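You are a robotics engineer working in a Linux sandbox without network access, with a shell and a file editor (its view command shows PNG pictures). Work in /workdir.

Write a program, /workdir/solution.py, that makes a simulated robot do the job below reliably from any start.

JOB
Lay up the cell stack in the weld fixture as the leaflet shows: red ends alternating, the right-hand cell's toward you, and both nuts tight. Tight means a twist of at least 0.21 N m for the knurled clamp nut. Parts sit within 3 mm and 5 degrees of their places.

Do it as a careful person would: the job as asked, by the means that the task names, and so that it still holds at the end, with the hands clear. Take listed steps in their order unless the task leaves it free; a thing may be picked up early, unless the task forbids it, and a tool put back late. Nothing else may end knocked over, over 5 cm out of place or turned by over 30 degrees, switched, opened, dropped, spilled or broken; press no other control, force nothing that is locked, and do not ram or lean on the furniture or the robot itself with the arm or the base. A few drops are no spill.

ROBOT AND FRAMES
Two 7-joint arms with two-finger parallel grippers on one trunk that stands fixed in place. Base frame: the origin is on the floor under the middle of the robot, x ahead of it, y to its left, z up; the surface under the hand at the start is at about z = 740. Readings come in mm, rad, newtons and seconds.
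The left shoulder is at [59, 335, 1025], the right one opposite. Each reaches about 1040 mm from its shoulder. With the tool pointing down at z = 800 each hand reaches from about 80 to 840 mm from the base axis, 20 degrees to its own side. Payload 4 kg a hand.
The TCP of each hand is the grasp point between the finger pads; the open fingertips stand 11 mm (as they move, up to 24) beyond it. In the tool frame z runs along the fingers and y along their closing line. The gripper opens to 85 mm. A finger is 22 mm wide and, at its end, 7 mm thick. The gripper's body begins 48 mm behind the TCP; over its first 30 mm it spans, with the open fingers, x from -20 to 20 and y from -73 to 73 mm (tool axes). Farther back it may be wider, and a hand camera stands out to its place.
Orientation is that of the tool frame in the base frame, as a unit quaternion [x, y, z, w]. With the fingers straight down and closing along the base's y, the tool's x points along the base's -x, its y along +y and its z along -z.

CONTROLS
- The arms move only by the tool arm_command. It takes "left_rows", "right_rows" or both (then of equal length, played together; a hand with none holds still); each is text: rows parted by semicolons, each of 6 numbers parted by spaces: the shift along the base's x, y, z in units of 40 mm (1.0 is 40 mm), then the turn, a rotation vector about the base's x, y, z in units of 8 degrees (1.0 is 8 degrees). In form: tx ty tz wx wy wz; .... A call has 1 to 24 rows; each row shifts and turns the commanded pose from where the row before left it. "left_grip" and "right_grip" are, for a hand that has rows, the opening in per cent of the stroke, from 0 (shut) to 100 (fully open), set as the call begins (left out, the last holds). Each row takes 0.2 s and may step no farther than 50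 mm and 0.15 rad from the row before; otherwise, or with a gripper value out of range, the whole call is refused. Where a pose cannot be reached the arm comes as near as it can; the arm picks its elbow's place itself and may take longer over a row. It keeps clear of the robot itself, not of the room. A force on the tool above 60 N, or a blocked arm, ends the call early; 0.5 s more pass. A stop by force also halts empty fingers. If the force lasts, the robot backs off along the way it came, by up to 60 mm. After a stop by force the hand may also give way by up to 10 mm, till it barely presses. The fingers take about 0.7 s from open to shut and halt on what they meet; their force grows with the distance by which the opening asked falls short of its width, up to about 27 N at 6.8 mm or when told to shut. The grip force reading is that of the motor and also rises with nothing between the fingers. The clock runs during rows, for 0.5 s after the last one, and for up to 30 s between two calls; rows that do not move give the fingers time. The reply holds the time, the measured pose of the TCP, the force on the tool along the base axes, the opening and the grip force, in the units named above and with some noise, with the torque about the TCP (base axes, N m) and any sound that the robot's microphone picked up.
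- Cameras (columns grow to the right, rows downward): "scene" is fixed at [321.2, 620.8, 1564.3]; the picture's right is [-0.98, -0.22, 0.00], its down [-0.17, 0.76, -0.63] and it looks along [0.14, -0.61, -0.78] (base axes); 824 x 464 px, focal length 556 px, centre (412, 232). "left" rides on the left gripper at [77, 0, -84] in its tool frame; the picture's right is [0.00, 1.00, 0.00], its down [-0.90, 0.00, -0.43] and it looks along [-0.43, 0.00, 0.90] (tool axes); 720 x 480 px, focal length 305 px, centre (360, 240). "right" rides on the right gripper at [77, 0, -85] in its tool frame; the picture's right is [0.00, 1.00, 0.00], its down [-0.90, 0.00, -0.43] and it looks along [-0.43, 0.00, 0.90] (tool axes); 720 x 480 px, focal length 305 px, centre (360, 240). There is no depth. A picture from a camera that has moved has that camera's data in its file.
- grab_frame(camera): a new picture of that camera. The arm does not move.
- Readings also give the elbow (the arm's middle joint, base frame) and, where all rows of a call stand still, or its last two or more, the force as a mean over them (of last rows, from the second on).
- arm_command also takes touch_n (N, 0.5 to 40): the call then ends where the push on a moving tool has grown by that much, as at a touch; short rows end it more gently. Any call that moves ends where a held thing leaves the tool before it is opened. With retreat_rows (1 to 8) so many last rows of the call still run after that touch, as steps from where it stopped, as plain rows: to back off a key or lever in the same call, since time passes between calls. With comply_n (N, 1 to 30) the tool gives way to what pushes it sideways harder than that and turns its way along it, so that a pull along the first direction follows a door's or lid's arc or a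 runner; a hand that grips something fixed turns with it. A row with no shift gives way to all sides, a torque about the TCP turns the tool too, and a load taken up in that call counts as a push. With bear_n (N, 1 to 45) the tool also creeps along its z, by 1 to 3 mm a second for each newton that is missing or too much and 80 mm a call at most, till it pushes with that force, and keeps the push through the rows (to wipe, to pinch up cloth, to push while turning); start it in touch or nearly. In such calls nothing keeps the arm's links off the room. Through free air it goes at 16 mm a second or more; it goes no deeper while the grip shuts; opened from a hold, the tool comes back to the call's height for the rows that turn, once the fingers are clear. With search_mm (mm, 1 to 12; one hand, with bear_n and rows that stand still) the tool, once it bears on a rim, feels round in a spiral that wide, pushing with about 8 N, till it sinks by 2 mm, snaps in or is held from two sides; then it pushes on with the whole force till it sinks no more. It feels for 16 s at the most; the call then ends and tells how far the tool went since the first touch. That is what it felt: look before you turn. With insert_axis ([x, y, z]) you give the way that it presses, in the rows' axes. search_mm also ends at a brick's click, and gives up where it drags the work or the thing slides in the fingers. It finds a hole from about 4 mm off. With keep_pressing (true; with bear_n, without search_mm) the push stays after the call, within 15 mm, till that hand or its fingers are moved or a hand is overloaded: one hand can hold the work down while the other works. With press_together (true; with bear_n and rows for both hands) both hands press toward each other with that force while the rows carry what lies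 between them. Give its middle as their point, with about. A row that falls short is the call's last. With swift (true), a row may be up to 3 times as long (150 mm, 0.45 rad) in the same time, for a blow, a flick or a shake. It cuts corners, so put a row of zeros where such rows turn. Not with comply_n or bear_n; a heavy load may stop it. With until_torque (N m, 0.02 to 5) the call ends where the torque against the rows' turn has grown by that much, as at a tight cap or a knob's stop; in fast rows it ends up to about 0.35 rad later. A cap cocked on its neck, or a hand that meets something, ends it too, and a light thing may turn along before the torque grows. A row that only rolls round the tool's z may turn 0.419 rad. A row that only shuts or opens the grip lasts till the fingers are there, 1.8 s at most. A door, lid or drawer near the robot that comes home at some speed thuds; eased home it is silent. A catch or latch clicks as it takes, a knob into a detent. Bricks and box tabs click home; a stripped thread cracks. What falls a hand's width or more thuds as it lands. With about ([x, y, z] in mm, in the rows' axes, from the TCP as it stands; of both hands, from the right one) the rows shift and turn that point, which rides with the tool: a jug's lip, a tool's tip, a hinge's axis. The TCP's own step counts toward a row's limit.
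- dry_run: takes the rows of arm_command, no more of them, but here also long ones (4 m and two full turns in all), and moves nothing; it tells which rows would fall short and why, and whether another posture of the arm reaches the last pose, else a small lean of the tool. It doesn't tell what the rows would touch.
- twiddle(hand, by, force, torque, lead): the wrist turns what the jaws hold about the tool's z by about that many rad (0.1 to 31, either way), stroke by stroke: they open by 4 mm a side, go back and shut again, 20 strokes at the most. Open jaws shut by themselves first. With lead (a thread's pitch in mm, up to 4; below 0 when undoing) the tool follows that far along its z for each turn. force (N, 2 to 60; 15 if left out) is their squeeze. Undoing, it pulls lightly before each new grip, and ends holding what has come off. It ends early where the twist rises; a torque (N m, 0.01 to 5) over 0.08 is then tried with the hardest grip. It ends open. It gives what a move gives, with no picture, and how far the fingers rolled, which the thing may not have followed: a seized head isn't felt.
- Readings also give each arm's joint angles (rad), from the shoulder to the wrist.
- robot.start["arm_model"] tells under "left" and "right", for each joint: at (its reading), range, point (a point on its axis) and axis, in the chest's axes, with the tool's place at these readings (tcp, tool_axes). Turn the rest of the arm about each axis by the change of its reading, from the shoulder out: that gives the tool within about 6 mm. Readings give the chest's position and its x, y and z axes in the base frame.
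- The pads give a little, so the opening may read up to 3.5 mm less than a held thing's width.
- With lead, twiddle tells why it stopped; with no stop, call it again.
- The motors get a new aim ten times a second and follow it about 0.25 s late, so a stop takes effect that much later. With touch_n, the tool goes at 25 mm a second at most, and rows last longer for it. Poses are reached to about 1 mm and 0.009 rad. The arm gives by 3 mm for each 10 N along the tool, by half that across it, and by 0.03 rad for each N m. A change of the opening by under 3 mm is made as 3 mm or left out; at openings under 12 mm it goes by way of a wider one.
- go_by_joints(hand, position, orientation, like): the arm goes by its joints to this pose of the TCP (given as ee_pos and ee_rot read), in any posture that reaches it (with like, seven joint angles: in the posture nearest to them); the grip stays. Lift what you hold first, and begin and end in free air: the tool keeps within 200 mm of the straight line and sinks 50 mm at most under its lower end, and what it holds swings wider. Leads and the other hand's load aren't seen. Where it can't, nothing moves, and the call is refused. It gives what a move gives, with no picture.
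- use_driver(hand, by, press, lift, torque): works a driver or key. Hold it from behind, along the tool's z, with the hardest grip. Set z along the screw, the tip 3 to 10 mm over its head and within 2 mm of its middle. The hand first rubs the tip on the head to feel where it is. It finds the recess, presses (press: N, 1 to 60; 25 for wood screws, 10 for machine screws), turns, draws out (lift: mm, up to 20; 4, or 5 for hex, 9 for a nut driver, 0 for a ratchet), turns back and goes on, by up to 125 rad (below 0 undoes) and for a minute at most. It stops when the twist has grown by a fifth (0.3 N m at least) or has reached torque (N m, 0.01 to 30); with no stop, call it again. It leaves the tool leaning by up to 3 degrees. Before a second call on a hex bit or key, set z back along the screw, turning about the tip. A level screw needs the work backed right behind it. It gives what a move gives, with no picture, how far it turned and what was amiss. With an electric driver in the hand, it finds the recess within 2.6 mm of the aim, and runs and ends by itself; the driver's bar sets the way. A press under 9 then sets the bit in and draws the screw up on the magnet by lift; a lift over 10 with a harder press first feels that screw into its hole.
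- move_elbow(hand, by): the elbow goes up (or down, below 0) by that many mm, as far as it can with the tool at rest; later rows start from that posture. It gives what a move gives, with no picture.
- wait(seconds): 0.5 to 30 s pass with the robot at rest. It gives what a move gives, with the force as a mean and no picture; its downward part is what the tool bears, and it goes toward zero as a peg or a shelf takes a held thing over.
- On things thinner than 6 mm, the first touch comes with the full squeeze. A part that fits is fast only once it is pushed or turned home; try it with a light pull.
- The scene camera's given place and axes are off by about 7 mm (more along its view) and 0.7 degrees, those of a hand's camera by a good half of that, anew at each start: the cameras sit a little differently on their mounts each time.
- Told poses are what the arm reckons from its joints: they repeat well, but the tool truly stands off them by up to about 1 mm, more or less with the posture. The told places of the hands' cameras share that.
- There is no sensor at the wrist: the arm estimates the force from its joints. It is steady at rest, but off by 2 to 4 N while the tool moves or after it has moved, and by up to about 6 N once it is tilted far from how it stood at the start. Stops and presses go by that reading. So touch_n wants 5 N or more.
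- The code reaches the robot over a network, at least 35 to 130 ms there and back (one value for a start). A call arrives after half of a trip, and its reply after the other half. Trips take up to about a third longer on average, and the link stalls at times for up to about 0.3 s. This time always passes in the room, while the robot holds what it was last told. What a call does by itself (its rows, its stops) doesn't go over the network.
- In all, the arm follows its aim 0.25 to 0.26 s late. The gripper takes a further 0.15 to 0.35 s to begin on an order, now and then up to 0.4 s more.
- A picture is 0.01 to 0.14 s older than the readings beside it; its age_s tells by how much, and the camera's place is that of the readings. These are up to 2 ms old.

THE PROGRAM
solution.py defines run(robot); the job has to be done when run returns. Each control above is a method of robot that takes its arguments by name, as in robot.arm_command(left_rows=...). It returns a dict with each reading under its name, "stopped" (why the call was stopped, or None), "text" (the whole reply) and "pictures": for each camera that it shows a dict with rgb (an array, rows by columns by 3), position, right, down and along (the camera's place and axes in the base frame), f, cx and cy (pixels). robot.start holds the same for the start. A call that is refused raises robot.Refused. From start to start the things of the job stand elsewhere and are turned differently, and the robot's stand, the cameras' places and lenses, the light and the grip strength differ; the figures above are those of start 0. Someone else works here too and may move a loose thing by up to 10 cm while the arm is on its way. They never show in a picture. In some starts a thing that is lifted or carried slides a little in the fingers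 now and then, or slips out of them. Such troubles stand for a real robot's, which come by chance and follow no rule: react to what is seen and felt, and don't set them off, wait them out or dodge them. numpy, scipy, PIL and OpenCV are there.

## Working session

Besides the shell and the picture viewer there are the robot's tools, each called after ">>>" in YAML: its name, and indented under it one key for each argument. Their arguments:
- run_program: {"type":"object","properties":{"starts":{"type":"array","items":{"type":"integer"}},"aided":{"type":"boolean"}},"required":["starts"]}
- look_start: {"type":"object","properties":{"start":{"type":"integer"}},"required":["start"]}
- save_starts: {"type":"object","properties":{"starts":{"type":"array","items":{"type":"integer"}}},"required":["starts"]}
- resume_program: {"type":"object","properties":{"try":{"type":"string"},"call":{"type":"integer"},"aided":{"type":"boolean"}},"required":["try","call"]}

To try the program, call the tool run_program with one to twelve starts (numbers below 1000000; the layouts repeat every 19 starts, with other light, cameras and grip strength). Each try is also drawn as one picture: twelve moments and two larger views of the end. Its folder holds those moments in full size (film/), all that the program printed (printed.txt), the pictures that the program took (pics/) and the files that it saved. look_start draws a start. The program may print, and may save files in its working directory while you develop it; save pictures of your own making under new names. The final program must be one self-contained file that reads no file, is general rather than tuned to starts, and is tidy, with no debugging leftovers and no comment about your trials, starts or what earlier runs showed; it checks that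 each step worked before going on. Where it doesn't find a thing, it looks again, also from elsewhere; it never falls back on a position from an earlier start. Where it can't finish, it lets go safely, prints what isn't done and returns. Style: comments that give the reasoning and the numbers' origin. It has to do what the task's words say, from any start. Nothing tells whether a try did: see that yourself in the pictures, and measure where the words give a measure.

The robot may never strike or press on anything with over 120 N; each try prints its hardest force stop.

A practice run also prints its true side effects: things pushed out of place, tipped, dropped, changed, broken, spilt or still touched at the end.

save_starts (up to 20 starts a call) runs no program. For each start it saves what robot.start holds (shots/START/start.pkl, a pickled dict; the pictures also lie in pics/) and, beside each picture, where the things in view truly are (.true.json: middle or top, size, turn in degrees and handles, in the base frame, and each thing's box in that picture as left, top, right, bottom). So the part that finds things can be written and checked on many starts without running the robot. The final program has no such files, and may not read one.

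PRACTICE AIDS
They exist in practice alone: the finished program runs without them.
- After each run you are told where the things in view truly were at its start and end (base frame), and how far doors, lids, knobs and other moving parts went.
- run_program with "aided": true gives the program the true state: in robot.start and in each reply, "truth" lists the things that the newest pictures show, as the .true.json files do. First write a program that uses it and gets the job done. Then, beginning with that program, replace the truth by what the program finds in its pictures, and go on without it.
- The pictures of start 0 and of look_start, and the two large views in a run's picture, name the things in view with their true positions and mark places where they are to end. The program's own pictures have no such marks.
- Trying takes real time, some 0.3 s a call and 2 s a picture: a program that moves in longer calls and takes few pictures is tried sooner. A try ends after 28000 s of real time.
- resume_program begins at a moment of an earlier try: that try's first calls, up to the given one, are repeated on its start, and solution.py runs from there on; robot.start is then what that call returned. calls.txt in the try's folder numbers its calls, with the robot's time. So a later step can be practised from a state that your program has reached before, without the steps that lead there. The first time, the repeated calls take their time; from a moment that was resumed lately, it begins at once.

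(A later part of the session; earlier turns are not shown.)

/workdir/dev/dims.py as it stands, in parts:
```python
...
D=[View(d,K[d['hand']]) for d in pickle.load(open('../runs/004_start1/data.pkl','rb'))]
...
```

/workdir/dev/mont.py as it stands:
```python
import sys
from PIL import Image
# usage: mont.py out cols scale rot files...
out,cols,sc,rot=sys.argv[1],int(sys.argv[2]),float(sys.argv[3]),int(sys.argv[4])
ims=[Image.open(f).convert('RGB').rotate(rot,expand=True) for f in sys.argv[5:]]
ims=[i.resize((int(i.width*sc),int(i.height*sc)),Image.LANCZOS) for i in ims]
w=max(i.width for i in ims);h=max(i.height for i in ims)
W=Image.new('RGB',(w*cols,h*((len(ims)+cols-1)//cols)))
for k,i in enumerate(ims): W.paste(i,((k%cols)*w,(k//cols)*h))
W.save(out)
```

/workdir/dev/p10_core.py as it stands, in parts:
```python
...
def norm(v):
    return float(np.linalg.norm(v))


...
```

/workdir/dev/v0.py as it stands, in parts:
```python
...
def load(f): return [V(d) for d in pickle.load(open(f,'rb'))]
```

View /workdir/v/m.png

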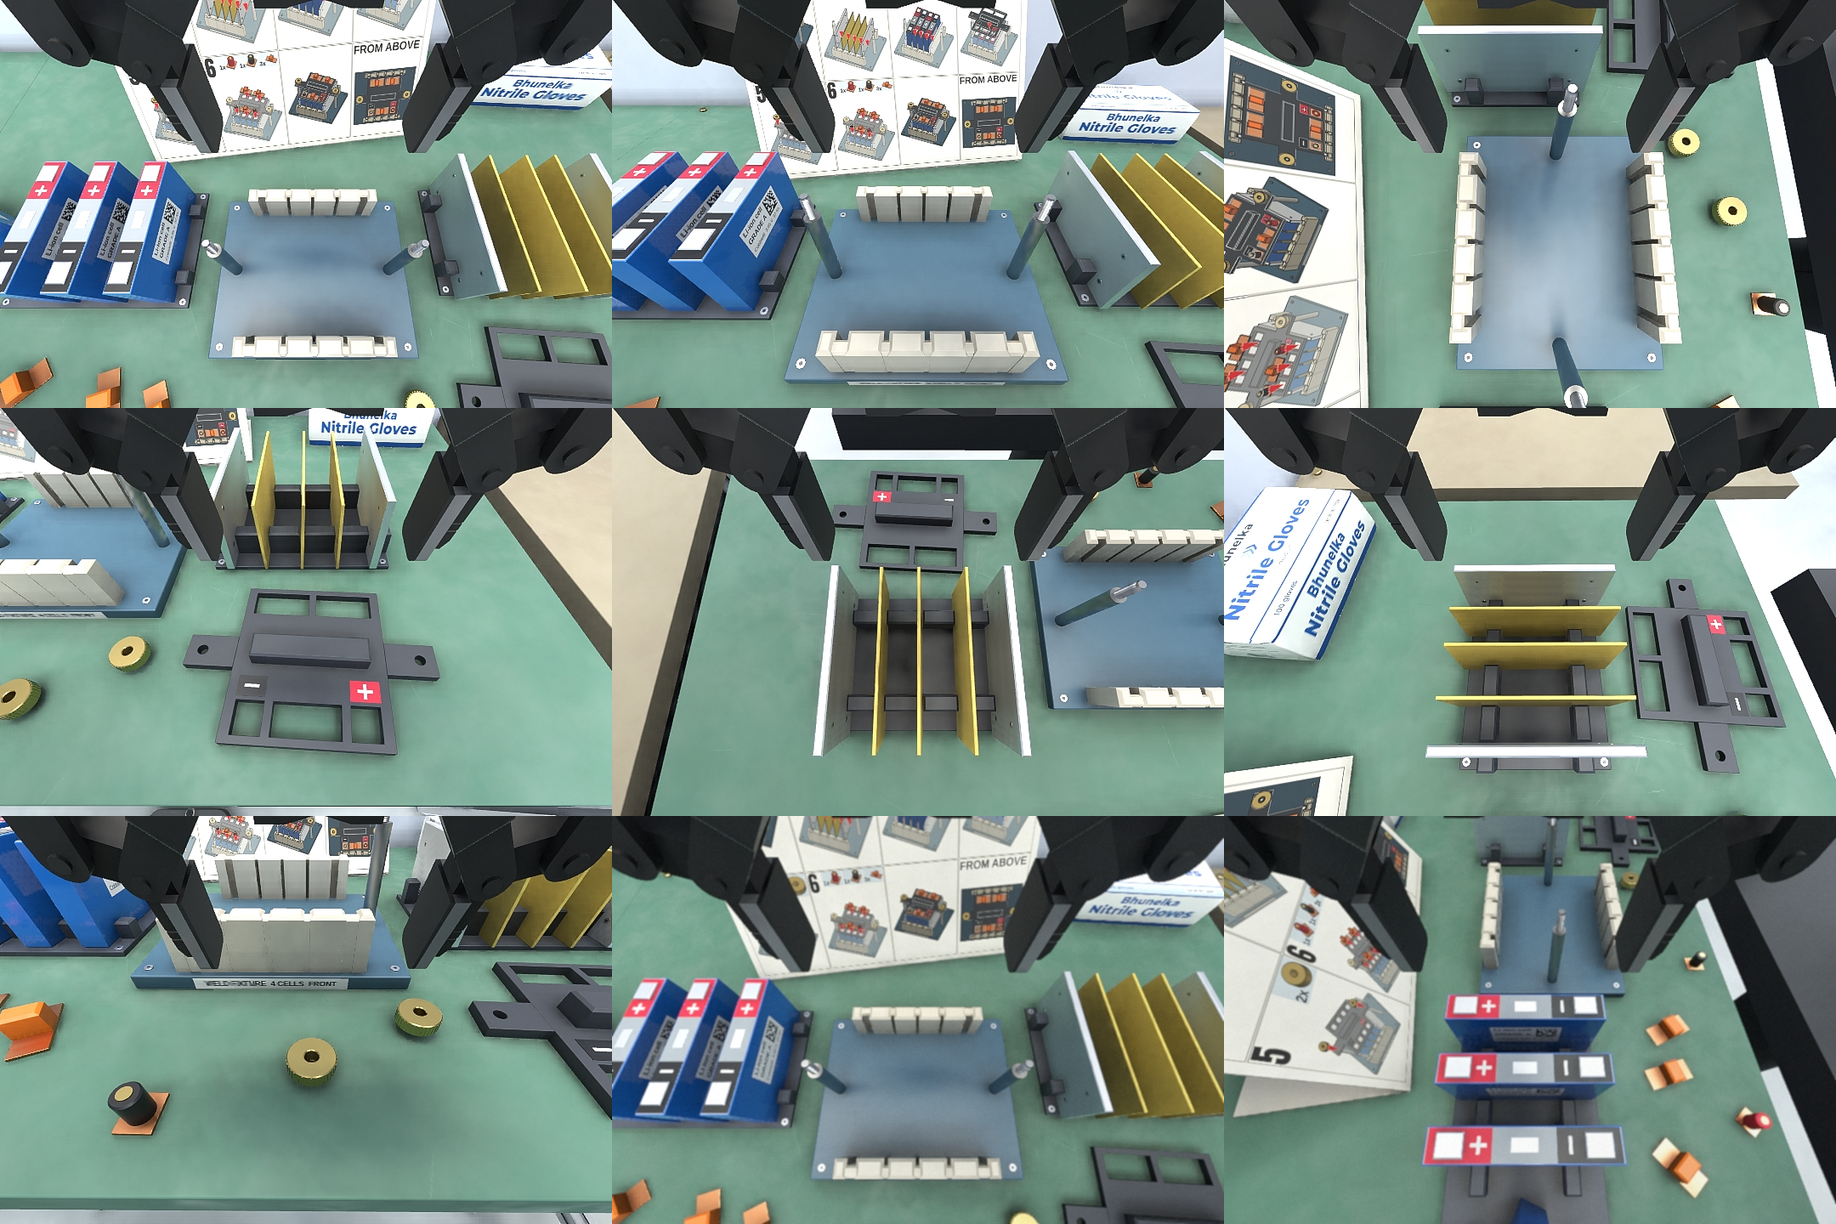

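```bash
cd /workdir && cat shots/9/pics/000_scene.true.json | head -c 3000; echo; cat shots/9/pics/000_right.json; python3 -c "
import pickle
d=pickle.load(open('shots/9/start.pkl','rb'))
for k,v in d.items():
    if k not in('pictures',): print(k,':',str(v)[:1800])
"
```

```text
{"time_s": 0.0, "things": [{"name": "prismatic cell", "centre": [664.0, 457.0, 753.0], "size": [26.0, 148.0, 95.0], "yaw": 122.0, "tilt": 90, "foot_top_z": [740.0, 766.0], "box": [155, 296, 254, 400]}, {"name": "prismatic cell", "centre": [632.0, 284.0, 793.0], "size": [26.0, 148.0, 95.0], "yaw": -90.0, "tilt": 0, "foot_top_z": [746.0, 841.0], "box": [260, 225, 347, 317]}, {"name": "prismatic cell", "centre": [632.0, 226.0, 793.0], "size": [26.0, 148.0, 95.0], "yaw": -90.0, "tilt": 0, "foot_top_z": [746.0, 841.0], "box": [288, 208, 372, 296]}, {"name": "prismatic cell", "centre": [675.0, 118.0, 787.0], "size": [26.0, 148.0, 95.0], "yaw": -90.0, "tilt": 0, "foot_top_z": [740.0, 835.0], "box": [317, 175, 394, 252]}, {"name": "pressure plate", "centre": [642.0, -195.0, 788.0], "size": [8.0, 160.0, 84.0], "yaw": -90.0, "tilt": 0, "foot_top_z": [746.0, 830.0], "box": [438, 117, 509, 178]}, {"name": "pressure plate", "centre": [642.0, -355.0, 788.0], "size": [8.0, 160.0, 84.0], "yaw": -90.0, "tilt": 0, "foot_top_z": [746.0, 830.0], "box": [481, 90, 549, 147]}, {"name": "insulating separator", "centre": [642.0, -234.0, 786.0], "size": [3.0, 160.0, 80.0], "yaw": -90.0, "tilt": 2, "foot_top_z": [746.0, 826.0], "box": [450, 113, 518, 170]}, {"name": "insulating separator", "centre": [642.0, -276.0, 786.0], "size": [3.0, 160.0, 80.0], "yaw": -90.0, "tilt": 2, "foot_top_z": [746.0, 826.0], "box": [462, 105, 529, 162]}, {"name": "insulating separator", "centre": [642.0, -314.0, 786.0], "size": [3.0, 160.0,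 80.0], "yaw": -90.0, "tilt": 2, "foot_top_z": [746.0, 826.0], "box": [471, 99, 538, 154]}, {"name": "busbar carrier", "centre": [461.0, -317.0, 753.0], "size": [220.0, 148.0, 26.0], "yaw": -93.0, "tilt": 0, "foot_top_z": [740.0, 766.0], "box": [529, 144, 627, 199]}, {"name": "bridge busbar", "centre": [426.0, 340.0, 750.0], "size": [52.0, 24.0, 20.0], "yaw": -16.0, "tilt": 0, "foot_top_z": [740.0, 760.0], "box": [367, 365, 403, 398]}, {"name": "bridge busbar", "centre": [420.0, 119.0, 750.0], "size": [52.0, 24.0, 20.0], "yaw": 86.0, "tilt": 0, "foot_top_z": [740.0, 760.0], "box": [462, 281, 494, 307]}, {"name": "bridge busbar", "centre": [396.0, 4.0, 750.0], "size": [52.0, 24.0, 20.0], "yaw": 94.0, "tilt": 0, "foot_top_z": [740.0, 760.0], "box": [514, 251, 540, 275]}, {"name": "black pole lug", "centre": [438.0, 214.0, 751.0], "size": [21.0, 24.0, 22.0], "yaw": 68.0, "tilt": 0, "foot_top_z": [740.0, 762.0], "box": [423, 311, 443, 332]}, {"name": "red pole lug", "centre": [424.0, -150.0, 751.0], "size": [21.0, 24.0, 22.0], "yaw": 91.0, "tilt": 0, "foot_top_z": [740.0, 762.0], "box": [547, 204, 564, 221]}, {"name": "knurled clamp nut", "centre": [483.0, -58.0, 748.0], "size": [30.0, 30.0, 16.0], "yaw": 60.0, "tilt": 0, "foot_top_z": [740.0, 756.0], "box": [494, 216, 511, 230]}]}
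{"position": [407.5, -246.4, 1150.4], "right": [0.0003, 1.0, 0.0001], "down": [0.9023, -0.0003, 0.4312], "along": [0.4312, 0.0, -0.9023], "f": 305.1, "cx": 360.0, "cy": 240.0, "age_s": 0.026}stopped : None
text : t: 0.0
left_ee_pos: [421.5, 183.1, 1110.4]
left_ee_rot: [0.001, 1.0, 0.001, 0.001]
left_wrist_force: [0.0, 0.0, 0.0]
left_ft_torque: [0.0, 0.0, 0.0]
left_width: 85.1
left_finger_force: 0.1
left_joint angles: [-0.333, 0.316, -1.004, 1.424, 0.267, 1.545, 2.489]
left_elbow: [175.9, 379.1, 1427.1]
right_ee_pos: [484.2, -247.1, 1066.6]
right_ee_rot: [0.0, 1.0, 0.0, 0.0]
right_wrist_force: [0.0, 0.0, 0.0]
right_ft_torque: [0.0, 0.0, 0.0]
right_width: 85.1
right_finger_force: 0.0
right_joint angles: [-0.508, 0.52, -1.161, 1.417, 0.475, 1.508, 2.51]
right_elbow: [234.2, -437.1, 1393.1]
chest position: [0.1, 0.0, 1024.7]
chest axes: [[1.0, 0.0004, 0.0], [-0.0004, 1.0, 0.0], [0.0, 0.0, 1.0]]
t : 0.0
left_ee_pos : [421.5, 183.1, 1110.4]
left_ee_rot : [0.001, 1.0, 0.001, 0.001]
left_wrist_force : [0.0, 0.0, 0.0]
left_ft_torque : [0.0, 0.0, 0.0]
left_width : 85.1
left_finger_force : 0.1
left_joint angles : [-0.333, 0.316, -1.004, 1.424, 0.267, 1.545, 2.489]
left_elbow : [175.9, 379.1, 1427.1]
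right_ee_pos : [484.2, -247.1, 1066.6]
right_ee_rot : [0.0, 1.0, 0.0, 0.0]
right_wrist_force : [0.0, 0.0, 0.0]
right_ft_torque : [0.0, 0.0, 0.0]
right_width : 85.1
right_finger_force : 0.0
right_joint angles : [-0.508, 0.52, -1.161, 1.417, 0.475, 1.508, 2.51]
right_elbow : [234.2, -437.1, 1393.1]
chest position : [0.1, 0.0, 1024.7]
chest axes : [[1.0, 0.0004, 0.0], [-0.0004, 1.0, 0.0], [0.0, 0.0, 1.0]]
arm_model : {'left': {'at': [-0.33336, 0.31521, -1.00409, 1.42471, 0.26721, 1.54409, 2.48814], 'range': [[-3.05433, 3.05433], [-2.19911, 2.19911], [-3.05433, 3.05433], [0.03491, 2.53073], [-3.05433, 3.05433], [-2.04204, 2.04204], [-3.05433, 3.05433]], 'point': [[60.0, 330.0, -128.4], [58.2, 335.1, 0.0], [117.8, 362.4, 200.0], [175.7, 378.9, 401.7], [337.2, 247.1, 397.9], [421.1, 182.5, 395.1], [421.3, 182.6, 227.7]], 'axis': [[0.0, 0.0, -1.0], [-0.3273, 0.9449, 0.0], [0.2929, 0.1014, 0.9508], [0.5823, 0.7698, -0.2615], [0.793, -0.6087, -0.0263], [0.609, 0.7932, 0.0026], [0.0019, 0.0018, -1.0]], 'slides': [False, False, False, False, False, False, False], 'tcp': [421.6, 182.9, 85.6], 'tool_axes': [[-1.0, 0.0013, -0.0019], [0.0013, 1.0, 0.0018], [0.0019, 0.0018, -1.0]]}, 'right': {'at': [-0.50841, 0.52046, -1.16099, 1.41668, 0.47438, 1.50709, 2.51048], 'range': [[-3.05433, 3.05433], [-2.19911, 2.19911], [-3.05433, 3.05433], [0.03491, 2.53073], [-3.05433, 3.05433], [-2.04204, 2.04204], [-3.05433, 3.05433]], 'point': [[60.0, -330.0, -128.4], [57.4, -334.7, 0.0], [145.7, -391.2, 182.5], [233.9, -437.4, 368.0], [398.7, -310.1, 357.8], [484.0, -247.6, 351.2], [484.0, -247.4, 183.7]], 'axis': [[0.0, 0.0, 1.0], [0.4867, 0.8736, 0.0], [-0.4344, 0.242, -0.8676], [-0.5012, 0.7354, 0.4561], [-0.8062, -0.5883, 0.0627], [-0.5894, 0.8078, 0.0002], [-0.0007, -0.0007, 1.0]], 'slides': [False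, False, False, False, False, False, False], 'tcp': [484.1, -247.3, 41.7], 'tool_axes': [[-1.0, 0.0007, -0.0007], [0.0007, 1.0, 0.0007], [0.0007, 0.0007, -1.0]]}}
```

```bash
cd /workdir && cat runs/005_start11/printed.txt | cut -c1-170; cat dev/t6.py
```

```text
[0. 0. 0. 0. 0. 0.] err [-0.4  0.7  0.7] [-0.11 -0.11  0.  ] F [0.9 1.2 2.3] dt 0.70 None
[0. 0. 0. 0. 0. 0.] err [-0.4  0.7  0.7] [-0.11 -0.11  0.  ] F [0.9 1.2 2.3] dt 0.80 None
[0. 0. 0. 0. 0. 0.] err [-0.4  0.6  0.6] [-0.11 -0.11  0.  ] F [1.  1.3 2.2] dt 0.70 None
[0.  0.3 0.  0.  0.  0. ] err [-0.4  0.4  0.6] [-0.11 -0.11  0.  ] F [0.9 1.2 2.2] dt 0.70 None
[0.  0.3 0.  0.  0.  0. ] err [0.2 1.  0.7] [-0.11 -0.11  0.  ] F [1.9 0.2 2.5] dt 0.80 None
[0.  0.3 0.  0.  0.  0. ] err [0.3 0.6 0.6] [-0.11 -0.11  0.  ] F [1.9 0.1 2.5] dt 0.70 None
[0.  0.3 0.  0.  0.  0. ] err [0.3 0.3 0.7] [-0.11 -0.11  0.  ] F [1.9 0.1 2.5] dt 0.70 None
[0.  0.3 0.  0.  0.  0. ] err [0.3 0.  0.7] [-0.11 -0.11  0.  ] F [1.9 0.1 2.5] dt 0.80 None
[ 0.  -0.3  0.   0.   0.   0. ] err [0.3 0.3 0.6] [-0.11 -0.11  0.  ] F [1.9 0.2 2.5] dt 0.70 None
[ 0.  -0.3  0.   0.   0.   0. ] err [0.3 0.6 0.7] [-0.11 -0.11  0.  ] F [1.9 0.2 2.4] dt 0.70 None
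[ 0.  -0.3  0.   0.   0.   0. ] err [0.3 0.9 0.6] [-0.11 -0.11  0.  ] F [1.9 0.1 2.4] dt 0.80 None
[0.   0.   0.   0.   0.   0.15] err [0.3 0.9 0.6] [-0.11 -0.11 -0.15] F [1.9 0.2 2.4] dt 0.70 None
[0.   0.   0.   0.   0.   0.15] err [0.3 0.9 0.6] [-0.11 -0.11 -0.3 ] F [1.8 0.2 2.5] dt 0.80 None
[0.   0.   0.   0.   0.   0.15] err [0.3 0.8 0.7] [-0.11 -0.12  0.01] F [ 0.7 -0.1  2.4] dt 0.70 None
[0.   0.   0.   0.   0.   0.15] err [0.3 0.9 0.6] [-0.11 -0.12 -0.14] F [ 0.7 -0.2  2.3] dt 0.70 None
[ 0.   0.   0.   0.   0.  -0.2] err [0.3 0.9 0.7] [-0.11 -0.12  0.06] F [ 0.7 -0.2  2.4] dt 0.80 None
[ 0.   0.   0.   0.   0.  -0.2] err [0.3 0.9 0.6] [-0.11 -0.12  0.26] F [ 0.7 -0.2  2.4] dt 0.70 None
[ 0.   0.   0.   0.   0.  -0.2] err [0.2 0.9 0.6] [-0.11 -0.11  0.  ] F [ 0.9 -0.1  1.5] dt 0.80 None
[0.   0.   0.   0.15 0.   0.  ] err [0.3 0.9 0.7] [-0.26 -0.11  0.  ] F [ 0.9 -0.1  1.7] dt 0.70 None
[0.   0.   0.   0.15 0.   0.  ] err [0.3 0.9 0.6] [-0.41 -0.11  0.  ] F [ 0.9 -0.2  1.6] dt 0.70 None
[0.   0.   0.   0.15 0.   0.  ] err [0.4 0.8 0.7] [-0.11 -0.23 -0.12] F [-0.1 -0.7  1.5] dt 0.80 None
[ 0.    0.    0.   -0.15  0.    0.  ] err [0.3 0.8 0.7] [ 0.04 -0.23 -0.  ] F [ 0.  -0.5  1.6] dt 0.70 None
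[ 0.    0.    0.   -0.15  0.    0.  ] err [0.1 0.9 0.6] [-0.26 -0.11  0.  ] F [ 1.  -0.5  0.8] dt 0.80 None
[ 0.    0.    0.   -0.15  0.    0.  ] err [0.  0.8 0.6] [-0.11 -0.11  0.  ] F [ 0.9 -0.4  0.8] dt 0.70 None
[0.5 0.  0.  0.  0.  0. ] err [-0.4  0.8  0.7] [-0.11 -0.11  0.  ] F [ 0.9 -0.4  0.9] dt 0.70 None
[0.5 0.  0.  0.  0.  0. ] err [-0.1  0.5  0.6] [-0.11 -0.11  0.  ] F [0.9 0.1 1.5] dt 0.80 None
[0.5 0.  0.  0.  0.  0. ] err [-0.6  0.5  0.6] [-0.11 -0.11  0.  ] F [0.9 0.  1.4] dt 0.70 None
[  0. 100.   0.   0.   0.   0.] err [-0.2  0.9 -0.3] [-0.34  0.   -0.11] F [ 0.8 -1.6  1.4] dt 1.10 None
[0. 0. 0. 0. 0. 0.] err [-0.3  0.6  0. ] [-0.11 -0.11  0.  ] F [ 0.4 -1.2  0.9] dt 0.80 None
[   0. -100.    0.    0.    0.    0.] err [-0.4  0.5  0.2] [-0.11 -0.11  0.  ] F [ 2.5  0.3 -0.2] dt 1.50 None
[0. 0. 0. 0. 0. 0.] err [-0.3  0.7  0.1] [-0.11 -0.11  0.  ] F [ 2.3  0.2 -0.2] dt 0.70 None
[  0. 100.   0.   0.   0.   0.] err [-0.1  0.7 -0.2] [-0.34  0.   -0.11] F [1.5 0.7 1.8] dt 1.20 None
[0. 0. 0. 0. 0. 0.] err [-0.1  1.   0.1] [-0.11 -0.11  0.  ] F [1.7 1.6 1.5] dt 0.70 None
[   0. -100.    0.    0.    0.    0.] err [-0.5  0.7  0.2] [-0.11 -0.11  0.  ] F [4.1 1.7 0.7] dt 1.60 None
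[0. 0. 0. 0. 0. 0.] err [-0.5  0.8  0.1] [-0.11 -0.11  0.  ] F [4.1 1.7 0.8] dt 0.70 None
[  0.   0. -50.   0.   0.   0.] err [-0.2  0.5 -0.4] [-0.11 -0.    0.  ] F [ 1.7 -0.8  2. ] dt 2.50 None
[ 0.  0. 50.  0.  0.  0.] err [0.  0.7 1.1] [-0.11 -0.11  0.  ] F [ 1.7 -1.3 -0.5] dt 2.60 None
[ 0.  0. -5.  0.  0.  0.] err [0.5 1.1 0.3] [-0.11 -0.11  0.  ] F [ 1.2 -1.1  1. ] dt 0.70 None
[ 0.  0. -5.  0.  0.  0.] err [-0.2  0.9  0.3] [-0.11 -0.11  0.  ] F [ 0.5 -0.6  1.8] dt 0.70 None
[ 0.  0. -5.  0.  0.  0.] err [0.1 0.9 0.6] [-0.11 -0.11  0.  ] F [ 0.4 -0.6  3.1] dt 0.80 None
[ 389.1 -170.5  799.7] 0.0
0 0.0 23.3 0.7999999999999972
10 8.0 0.1 1.3999999999999986
20 16.8 0.0 1.1000000000000014
30 26.0 0.1 1.2000000000000028
25 20.7 0.0 0.8999999999999986
50 42.8 0.1 1.3999999999999986
100 85.2 0.1 1.2999999999999972
15 12.8 0.0 1.7000000000000028
[  0.   0. -45.   0.   0.   0.] err [0.1 0.4 9.3] [ 0.   -0.    0.23] F [ 1.9 -0.2  1.4] dt 4.30 stopped in row 19 (right hand): the force on the tool changed by as much 
[ 389.3 -170.1  764.1] t: 52.8
left_ee_pos: [419.7, 187.5, 1111.7]
left_ee_rot: [0.0, 1.0, -0.001, 0.001]
left_wrist_force: [-0.6, -0.9, -0.7]
left_ft_torque: [0.11, -0.17, -0.14]
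left_width: 85.2
left_finger_force: 0.0
left_joint angles: [-0.033, 0.209, -0.517, 1.442, 0.103, 1.517, 2.66]
left_elbow: [144.2, 338.9, 1437.1]
right_ee_pos: [389.3, -170.1, 764.1]
right_ee_rot: [-0.002, 1.0, 0.001, -0.001]
right_wrist_force: [1.9, -0.2, 1.4]
right_ft_torque: [-0.05, -0.18, 0.17]
right_width: 13.3
right_finger_force: 0.1
right_joint angles: [0.293, 0.646, -0.213, 2.117, 0.321, 0.408, 2.386]
right_elbow: [303.0, -263.0, 1361.0]
right joints allow a turn about the tool's z of: [6.283, -1.571]
chest position: [-0.1, -0.3, 1024.9]
chest axes: [[1.0, 0.0, 0.0], [0.0, 1.0, 0.0], [0.0, 0.0, 1.0]]
stopped in row 19 (right hand): the force on the tool changed by as much as was asked; the commanded pose now lies on the row's line, as far along as the tool got
[0. 0. 0. 0. 0. 0.] err [0.1 0.4 9.3] [ 0.   -0.    0.23] F [ 2.2 -0.3  1.1] dt 1.10 None
[ 389.3 -170.1  764.1]
[ 0.  0. 10.  0.  0.  0.] err [0.3 0.1 9.3] [ 0.   -0.    0.23] F [1.8 1.7 0.5] dt 1.00 None
[ 389.5 -170.4  774.1]
[  0.   0. -15.   0.   0.   0.] err [ 0.4  0.1 14.5] [-0.11 -0.    0.23] F [1.  2.  0.8] dt 3.40 stopped in row 14 (right hand): the force on the tool changed by as much 
[ 389.6 -170.4  764.3]
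[0. 0. 0. 0. 0. 0.] err [ 0.5  0.1 14.5] [0.   0.11 0.23] F [1.2 1.8 0.6] dt 1.10 None
[ 389.7 -170.4  764.3]
[ 0.  0. -2.  0.  0.  0.] err [ 0.4  0.1 16.4] [-0.11 -0.    0.23] F [0.1 1.4 5.3] dt 1.60 None
[ 389.6 -170.4  764.2]
[ 0.  0. -2.  0.  0.  0.] err [ 0.4  0.2 18.4] [-0.11 -0.11  0.23] F [-0.8  0.9 10.1] dt 1.50 None
[ 389.6 -170.3  764.2]
[ 0.  0. 20.  0.  0.  0.] err [ 0.4  0.3 14.1] [ 0.   -0.    0.23] F [ 0.4 -0.2 -1.8] dt 0.90 None
[ 389.6 -170.2  779.9]
from dims import *
import json
S={}
for n in range(19):
    st=pickle.load(open(f'../shots/{n}/start.pkl','rb'))
    T={}
    for c in ('scene','left','right'):
        for t in json.load(open(f'../shots/{n}/pics/000_{c}.true.json'))['things']: T[(t['name'],tuple(t['centre']))]=t
    px=[t['centre'] for t in T.values() if t['name']=='pressure plate']; F=np.array([px[0][0]-45,(px[0][1]+px[1][1])/2+261,740])
    for h in('left','right'):
        v=View(dict(pic=st['pictures'][h],hand=h,read=st),np.zeros(6))
        im=v.img[:290].reshape(-1,3); g=(im[:,1]>1.12*im[:,0])&(im[:,1]>1.03*im[:,2]); b=np.median(im[g],0)
        S.setdefault('benchraw',[]).append(b)
        gain=np.array([90,128,107])/b
        def add(k,P,win=0):
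            P=np.array(P,float); uv=v.project(P)
            if v.shows(P[None],8)[0] and uv[1]<290: S.setdefault(k,[]).append(v.sample(uv[None,None])[0,0]*gain)
        for p in im[g][::5000]: S.setdefault('bench',[]).append(p*gain)
        add('fix',F+[0,0,14]); add('fix',F+[30,40,14]); add('fix',F+[-30,-40,14]); add('comb',F+[-83,15,62]); add('comb',F+[83,-15,62])
        for t in T.values():
            P=pose([*t['centre'][:2],t['foot_top_z'][0]],t['yaw'])
            if t['name']=='prismatic cell' and t['tilt']==0:
                add('cellgrey',carry(P,[0,17,92])); add('cellA',carry(P,[7,28,92])); add('cellB',carry(P,[7,-28,92])); 
                e=carry(inv(P),v.camera[:3,3])
                if abs(e[0])>90: add('cellside',carry(P,[13*np.sign(e[0]),60,75]))
            if t['name']=='bridge busbar': add('orange',carry(P,[0,0,20])); add('copper',carry(P,[19,0,2])); add('copper',carry(P,[-19,0,2]))
            if t['name']=='knurled clamp nut': add('brass',carry(P,[9,0,16])); add('brass',carry(P,[-9,0,16]))
            if t['name']=='busbar carrier': add('carrier',carry(P,[0,0,26])); add('carrier',carry(P,[0,28,8]))
            if t['name']=='insulating separator':
                e=carry(inv(P),v.camera[:3,3])
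                if abs(e[0])>60: add('sep',carry(P,[2*np.sign(e[0]),0,65]))
            if t['name']=='pressure plate':
                e=carry(inv(P),v.camera[:3,3]); add('platetop',carry(P,[0,-30,84]))
                if abs(e[0])>60: add('plate',carry(P,[4*np.sign(e[0]),0,65]))
for k,a in S.items():
    a=np.array(a)+4; f=np.c_[np.log(a[:,0]/a[:,1]),np.log(a[:,2]/a[:,1]),np.log(a.max(1)/128)]
    print('%-9s %3d'%(k,len(a)),'r/g',np.percentile(f[:,0],[5,25,50,75,95]),'b/g',np.percentile(f[:,1],[5,25,50,75,95]),'v',np.percentile(f[:,2],[5,50,95]))
```

```bash
cd /workdir && python3 dev/mont.py v/m.png 2 1.3 180 v/d1.png v/d2.png v/d32.png v/d33.png && python3 dev/mont.py v/m2.png 3 0.8 0 shots/{1,2,7,8,13,17}/pics/000_scene.png
```

```text
(no output)
```

View /workdir/v/m.png

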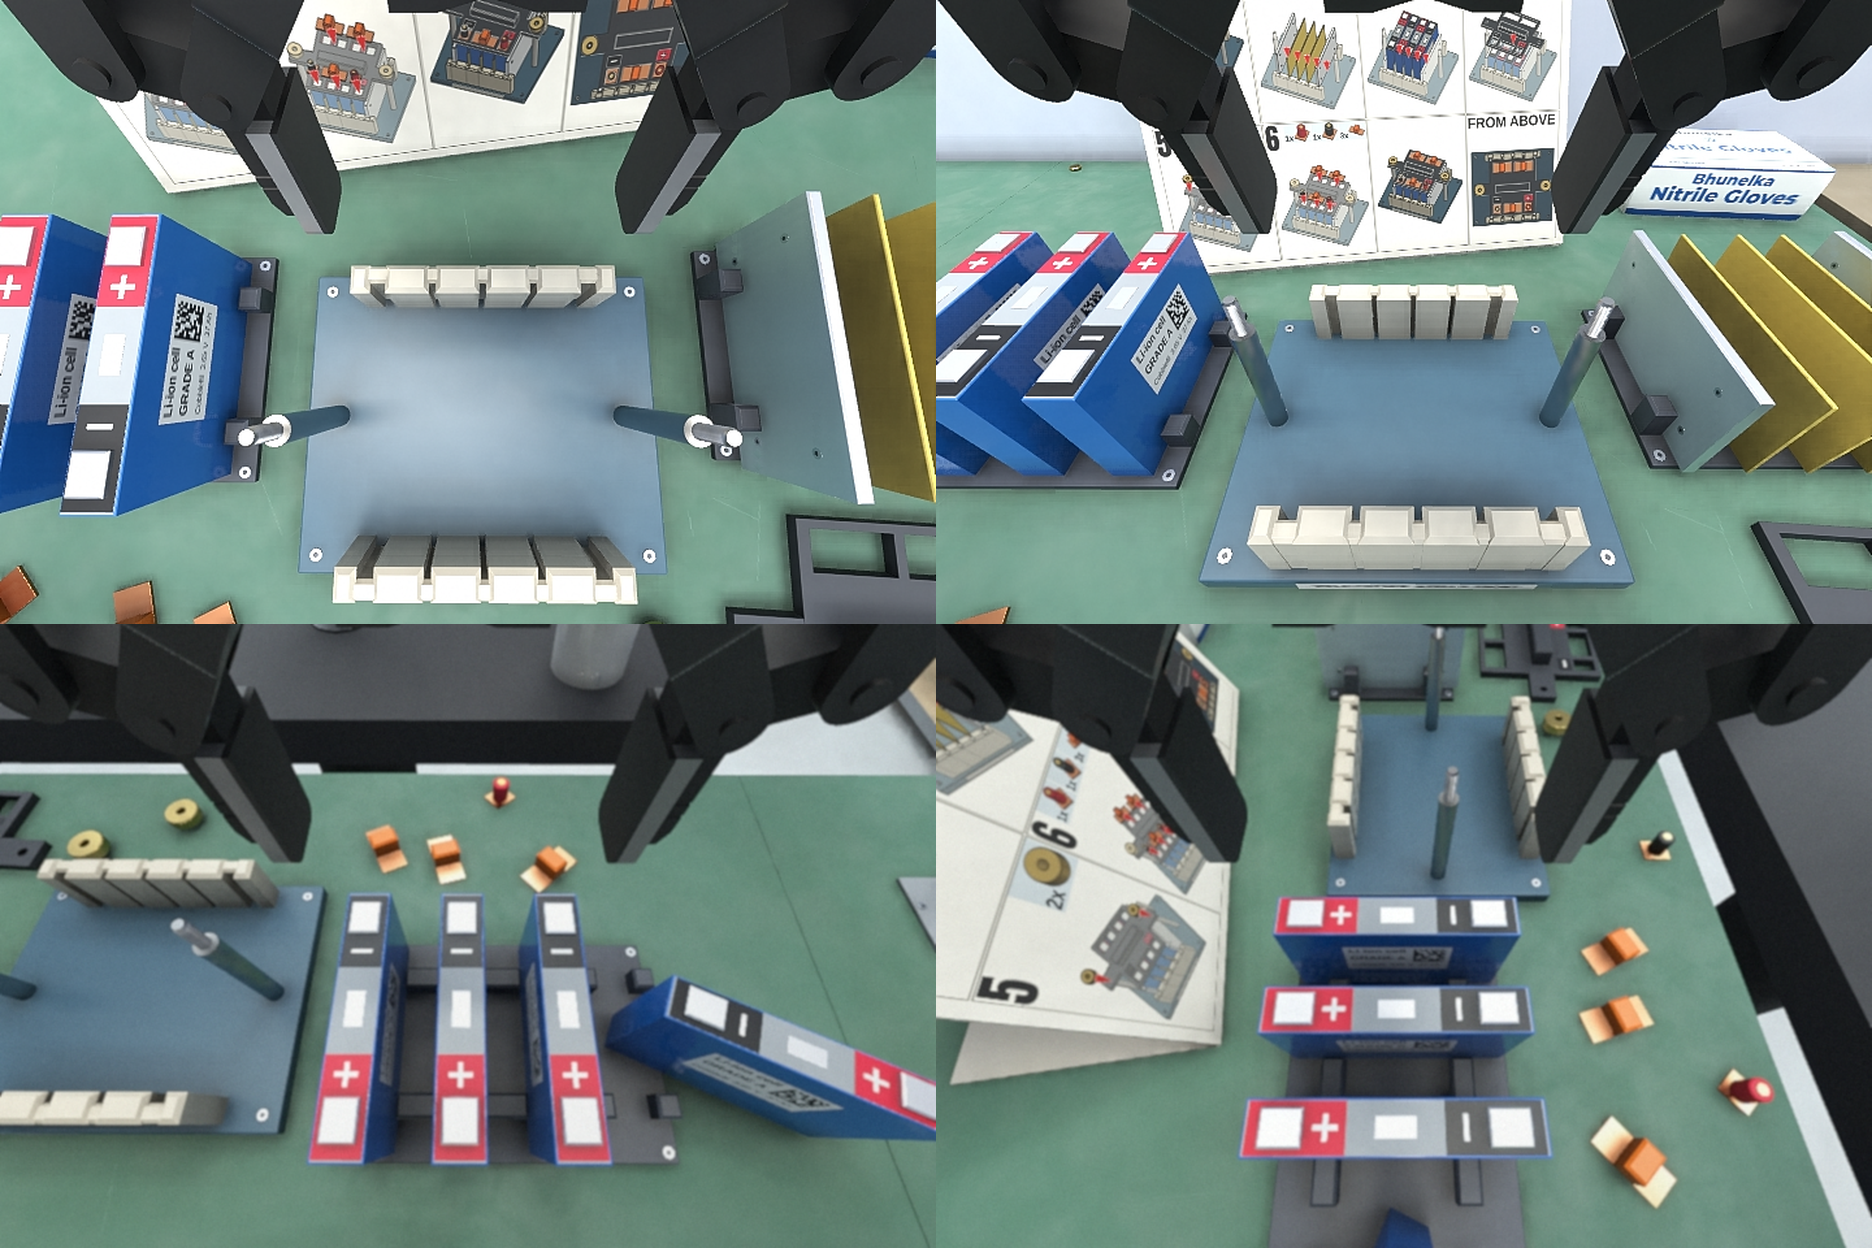

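View /workdir/v/m2.png

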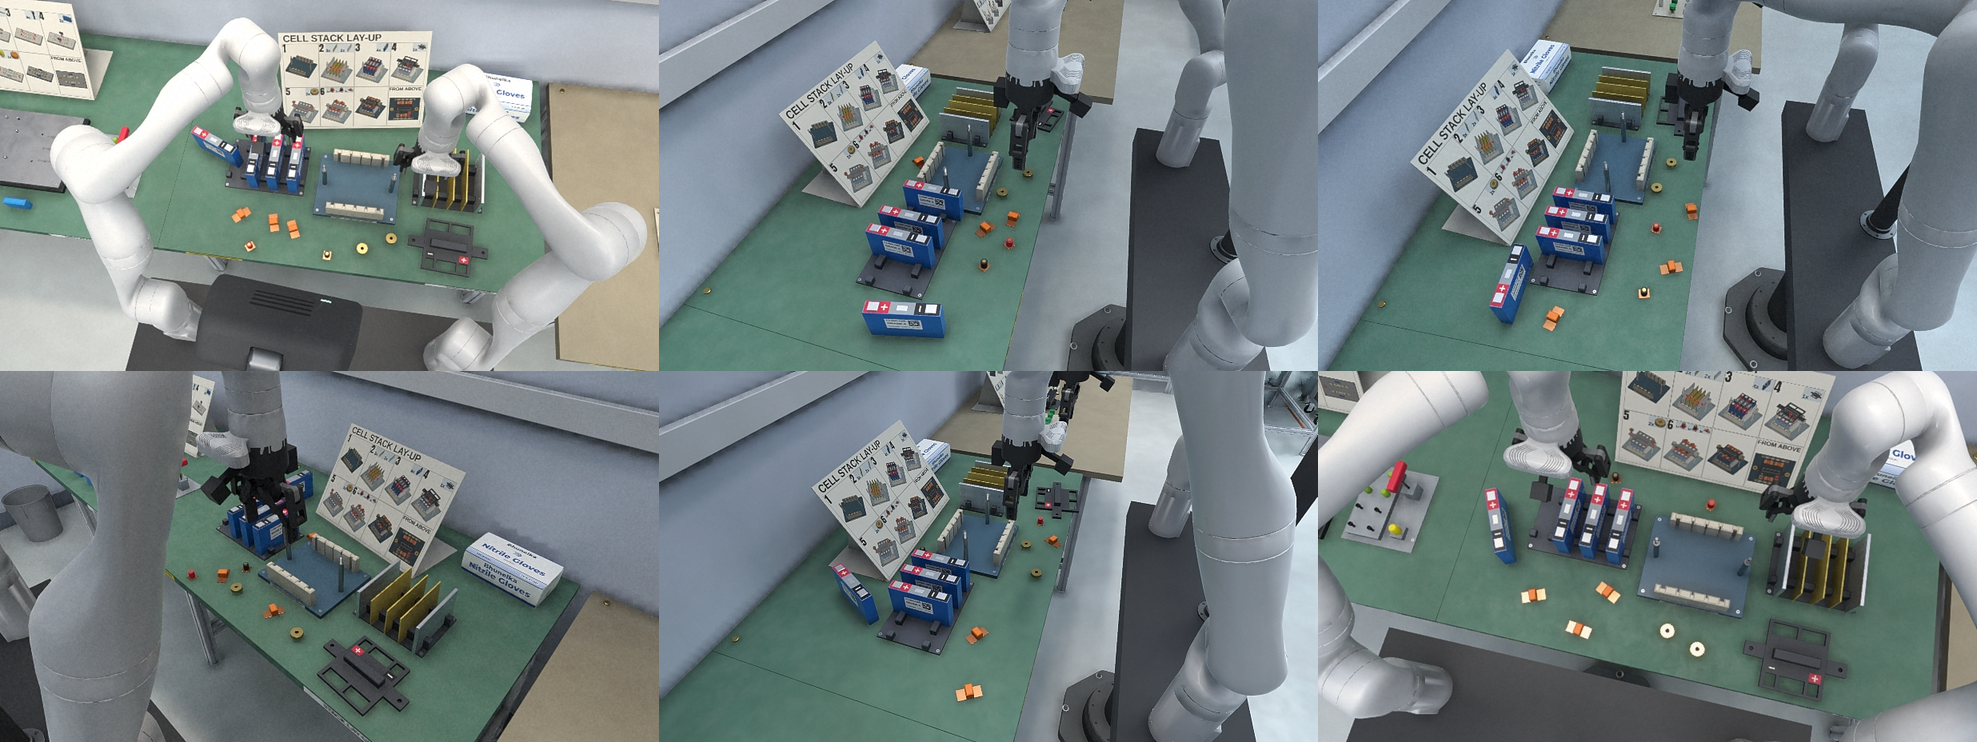

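```bash
cd /workdir/dev && cat > t9.py <<'E'
from dims import *
import json
def raw(p): return np.array([719.5-p[0]/1.3,479.5-p[1]/1.3])
def back(v,uv,z):
    d=v.camera[:3,:3]@np.r_[(uv-v.c)/v.f,1]; return v.camera[:3,3]+d*(z-v.camera[2,3])/d[2]
print(back(D[1],raw((170,192)),740), back(D[2],raw((1562-936,244)),740), back(D[33],raw((1222-936,1044-624)),740), back(D[33],raw((951-936,1083-624)),740))
# scene camera of start 1: top corners
j=json.load(open('../shots/1/pics/000_scene.json')); R=np.array([j['right'],j['down'],j['along']]).T; c=np.array(j['position'])
def ray(p): return R@np.array([(p[0]/.8-j['cx'])/j['f'],(p[1]/.8-j['cy'])/j['f'],1])
def sb(p,z): d=ray(p); return c+d*(z-c[2])/d[2]
A,B=sb((283,127),740),sb((423,129),740); print(A,B,norm(A-B))
for z in (940,960,980,1000,1020):
    a,b=sb((278,31),z),sb((432,33),z); print(z,a,b,norm(a-b),norm(a-A))
# racks
for p in [(277,257),(265,480),(692,252),(712,460)]: print(back(D[1],raw(p),746)-[496.87,-63.95,0])
for p in [(640,945),(680,1163)]: print(back(D[32],raw((p[0],p[1]-624)),746)-[496.87,-63.95,0])
E
python3 t9.py
```

```text
[668.05 182.33 740.  ] [ 729.96 -238.4   740.  ] [666.64 178.65 740.  ] [858.63 207.17 740.  ]
[680.65 163.65 740.  ] [ 728.94 -266.6   740.  ] 432.9478424340513
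940 [881.62 194.7  940.  ] [ 931.32 -247.83  940.  ] 445.31009792822147 285.22108679060386
960 [865.08 190.01 960.  ] [ 913.94 -244.99  960.  ] 437.7329310415749 288.28691536833054
980 [848.55 185.31 980.  ] [ 896.56 -242.16  980.  ] 430.1557641549283 293.69791045369107
1000 [ 832.01  180.62 1000.  ] [ 879.18 -239.32 1000.  ] 422.57859726828167 301.32776083003915
1020 [ 815.48  175.92 1020.  ] [ 861.8  -236.49 1020.  ] 415.0014303816351 311.0132088811178
[115.16 153.09 746.  ]
[-42.9  147.15 746.  ]
[ 118.6  -157.94  746.  ]
[ -29.28 -156.42  746.  ]
[-46.33 389.62 746.  ]
[113.99 387.26 746.  ]
```

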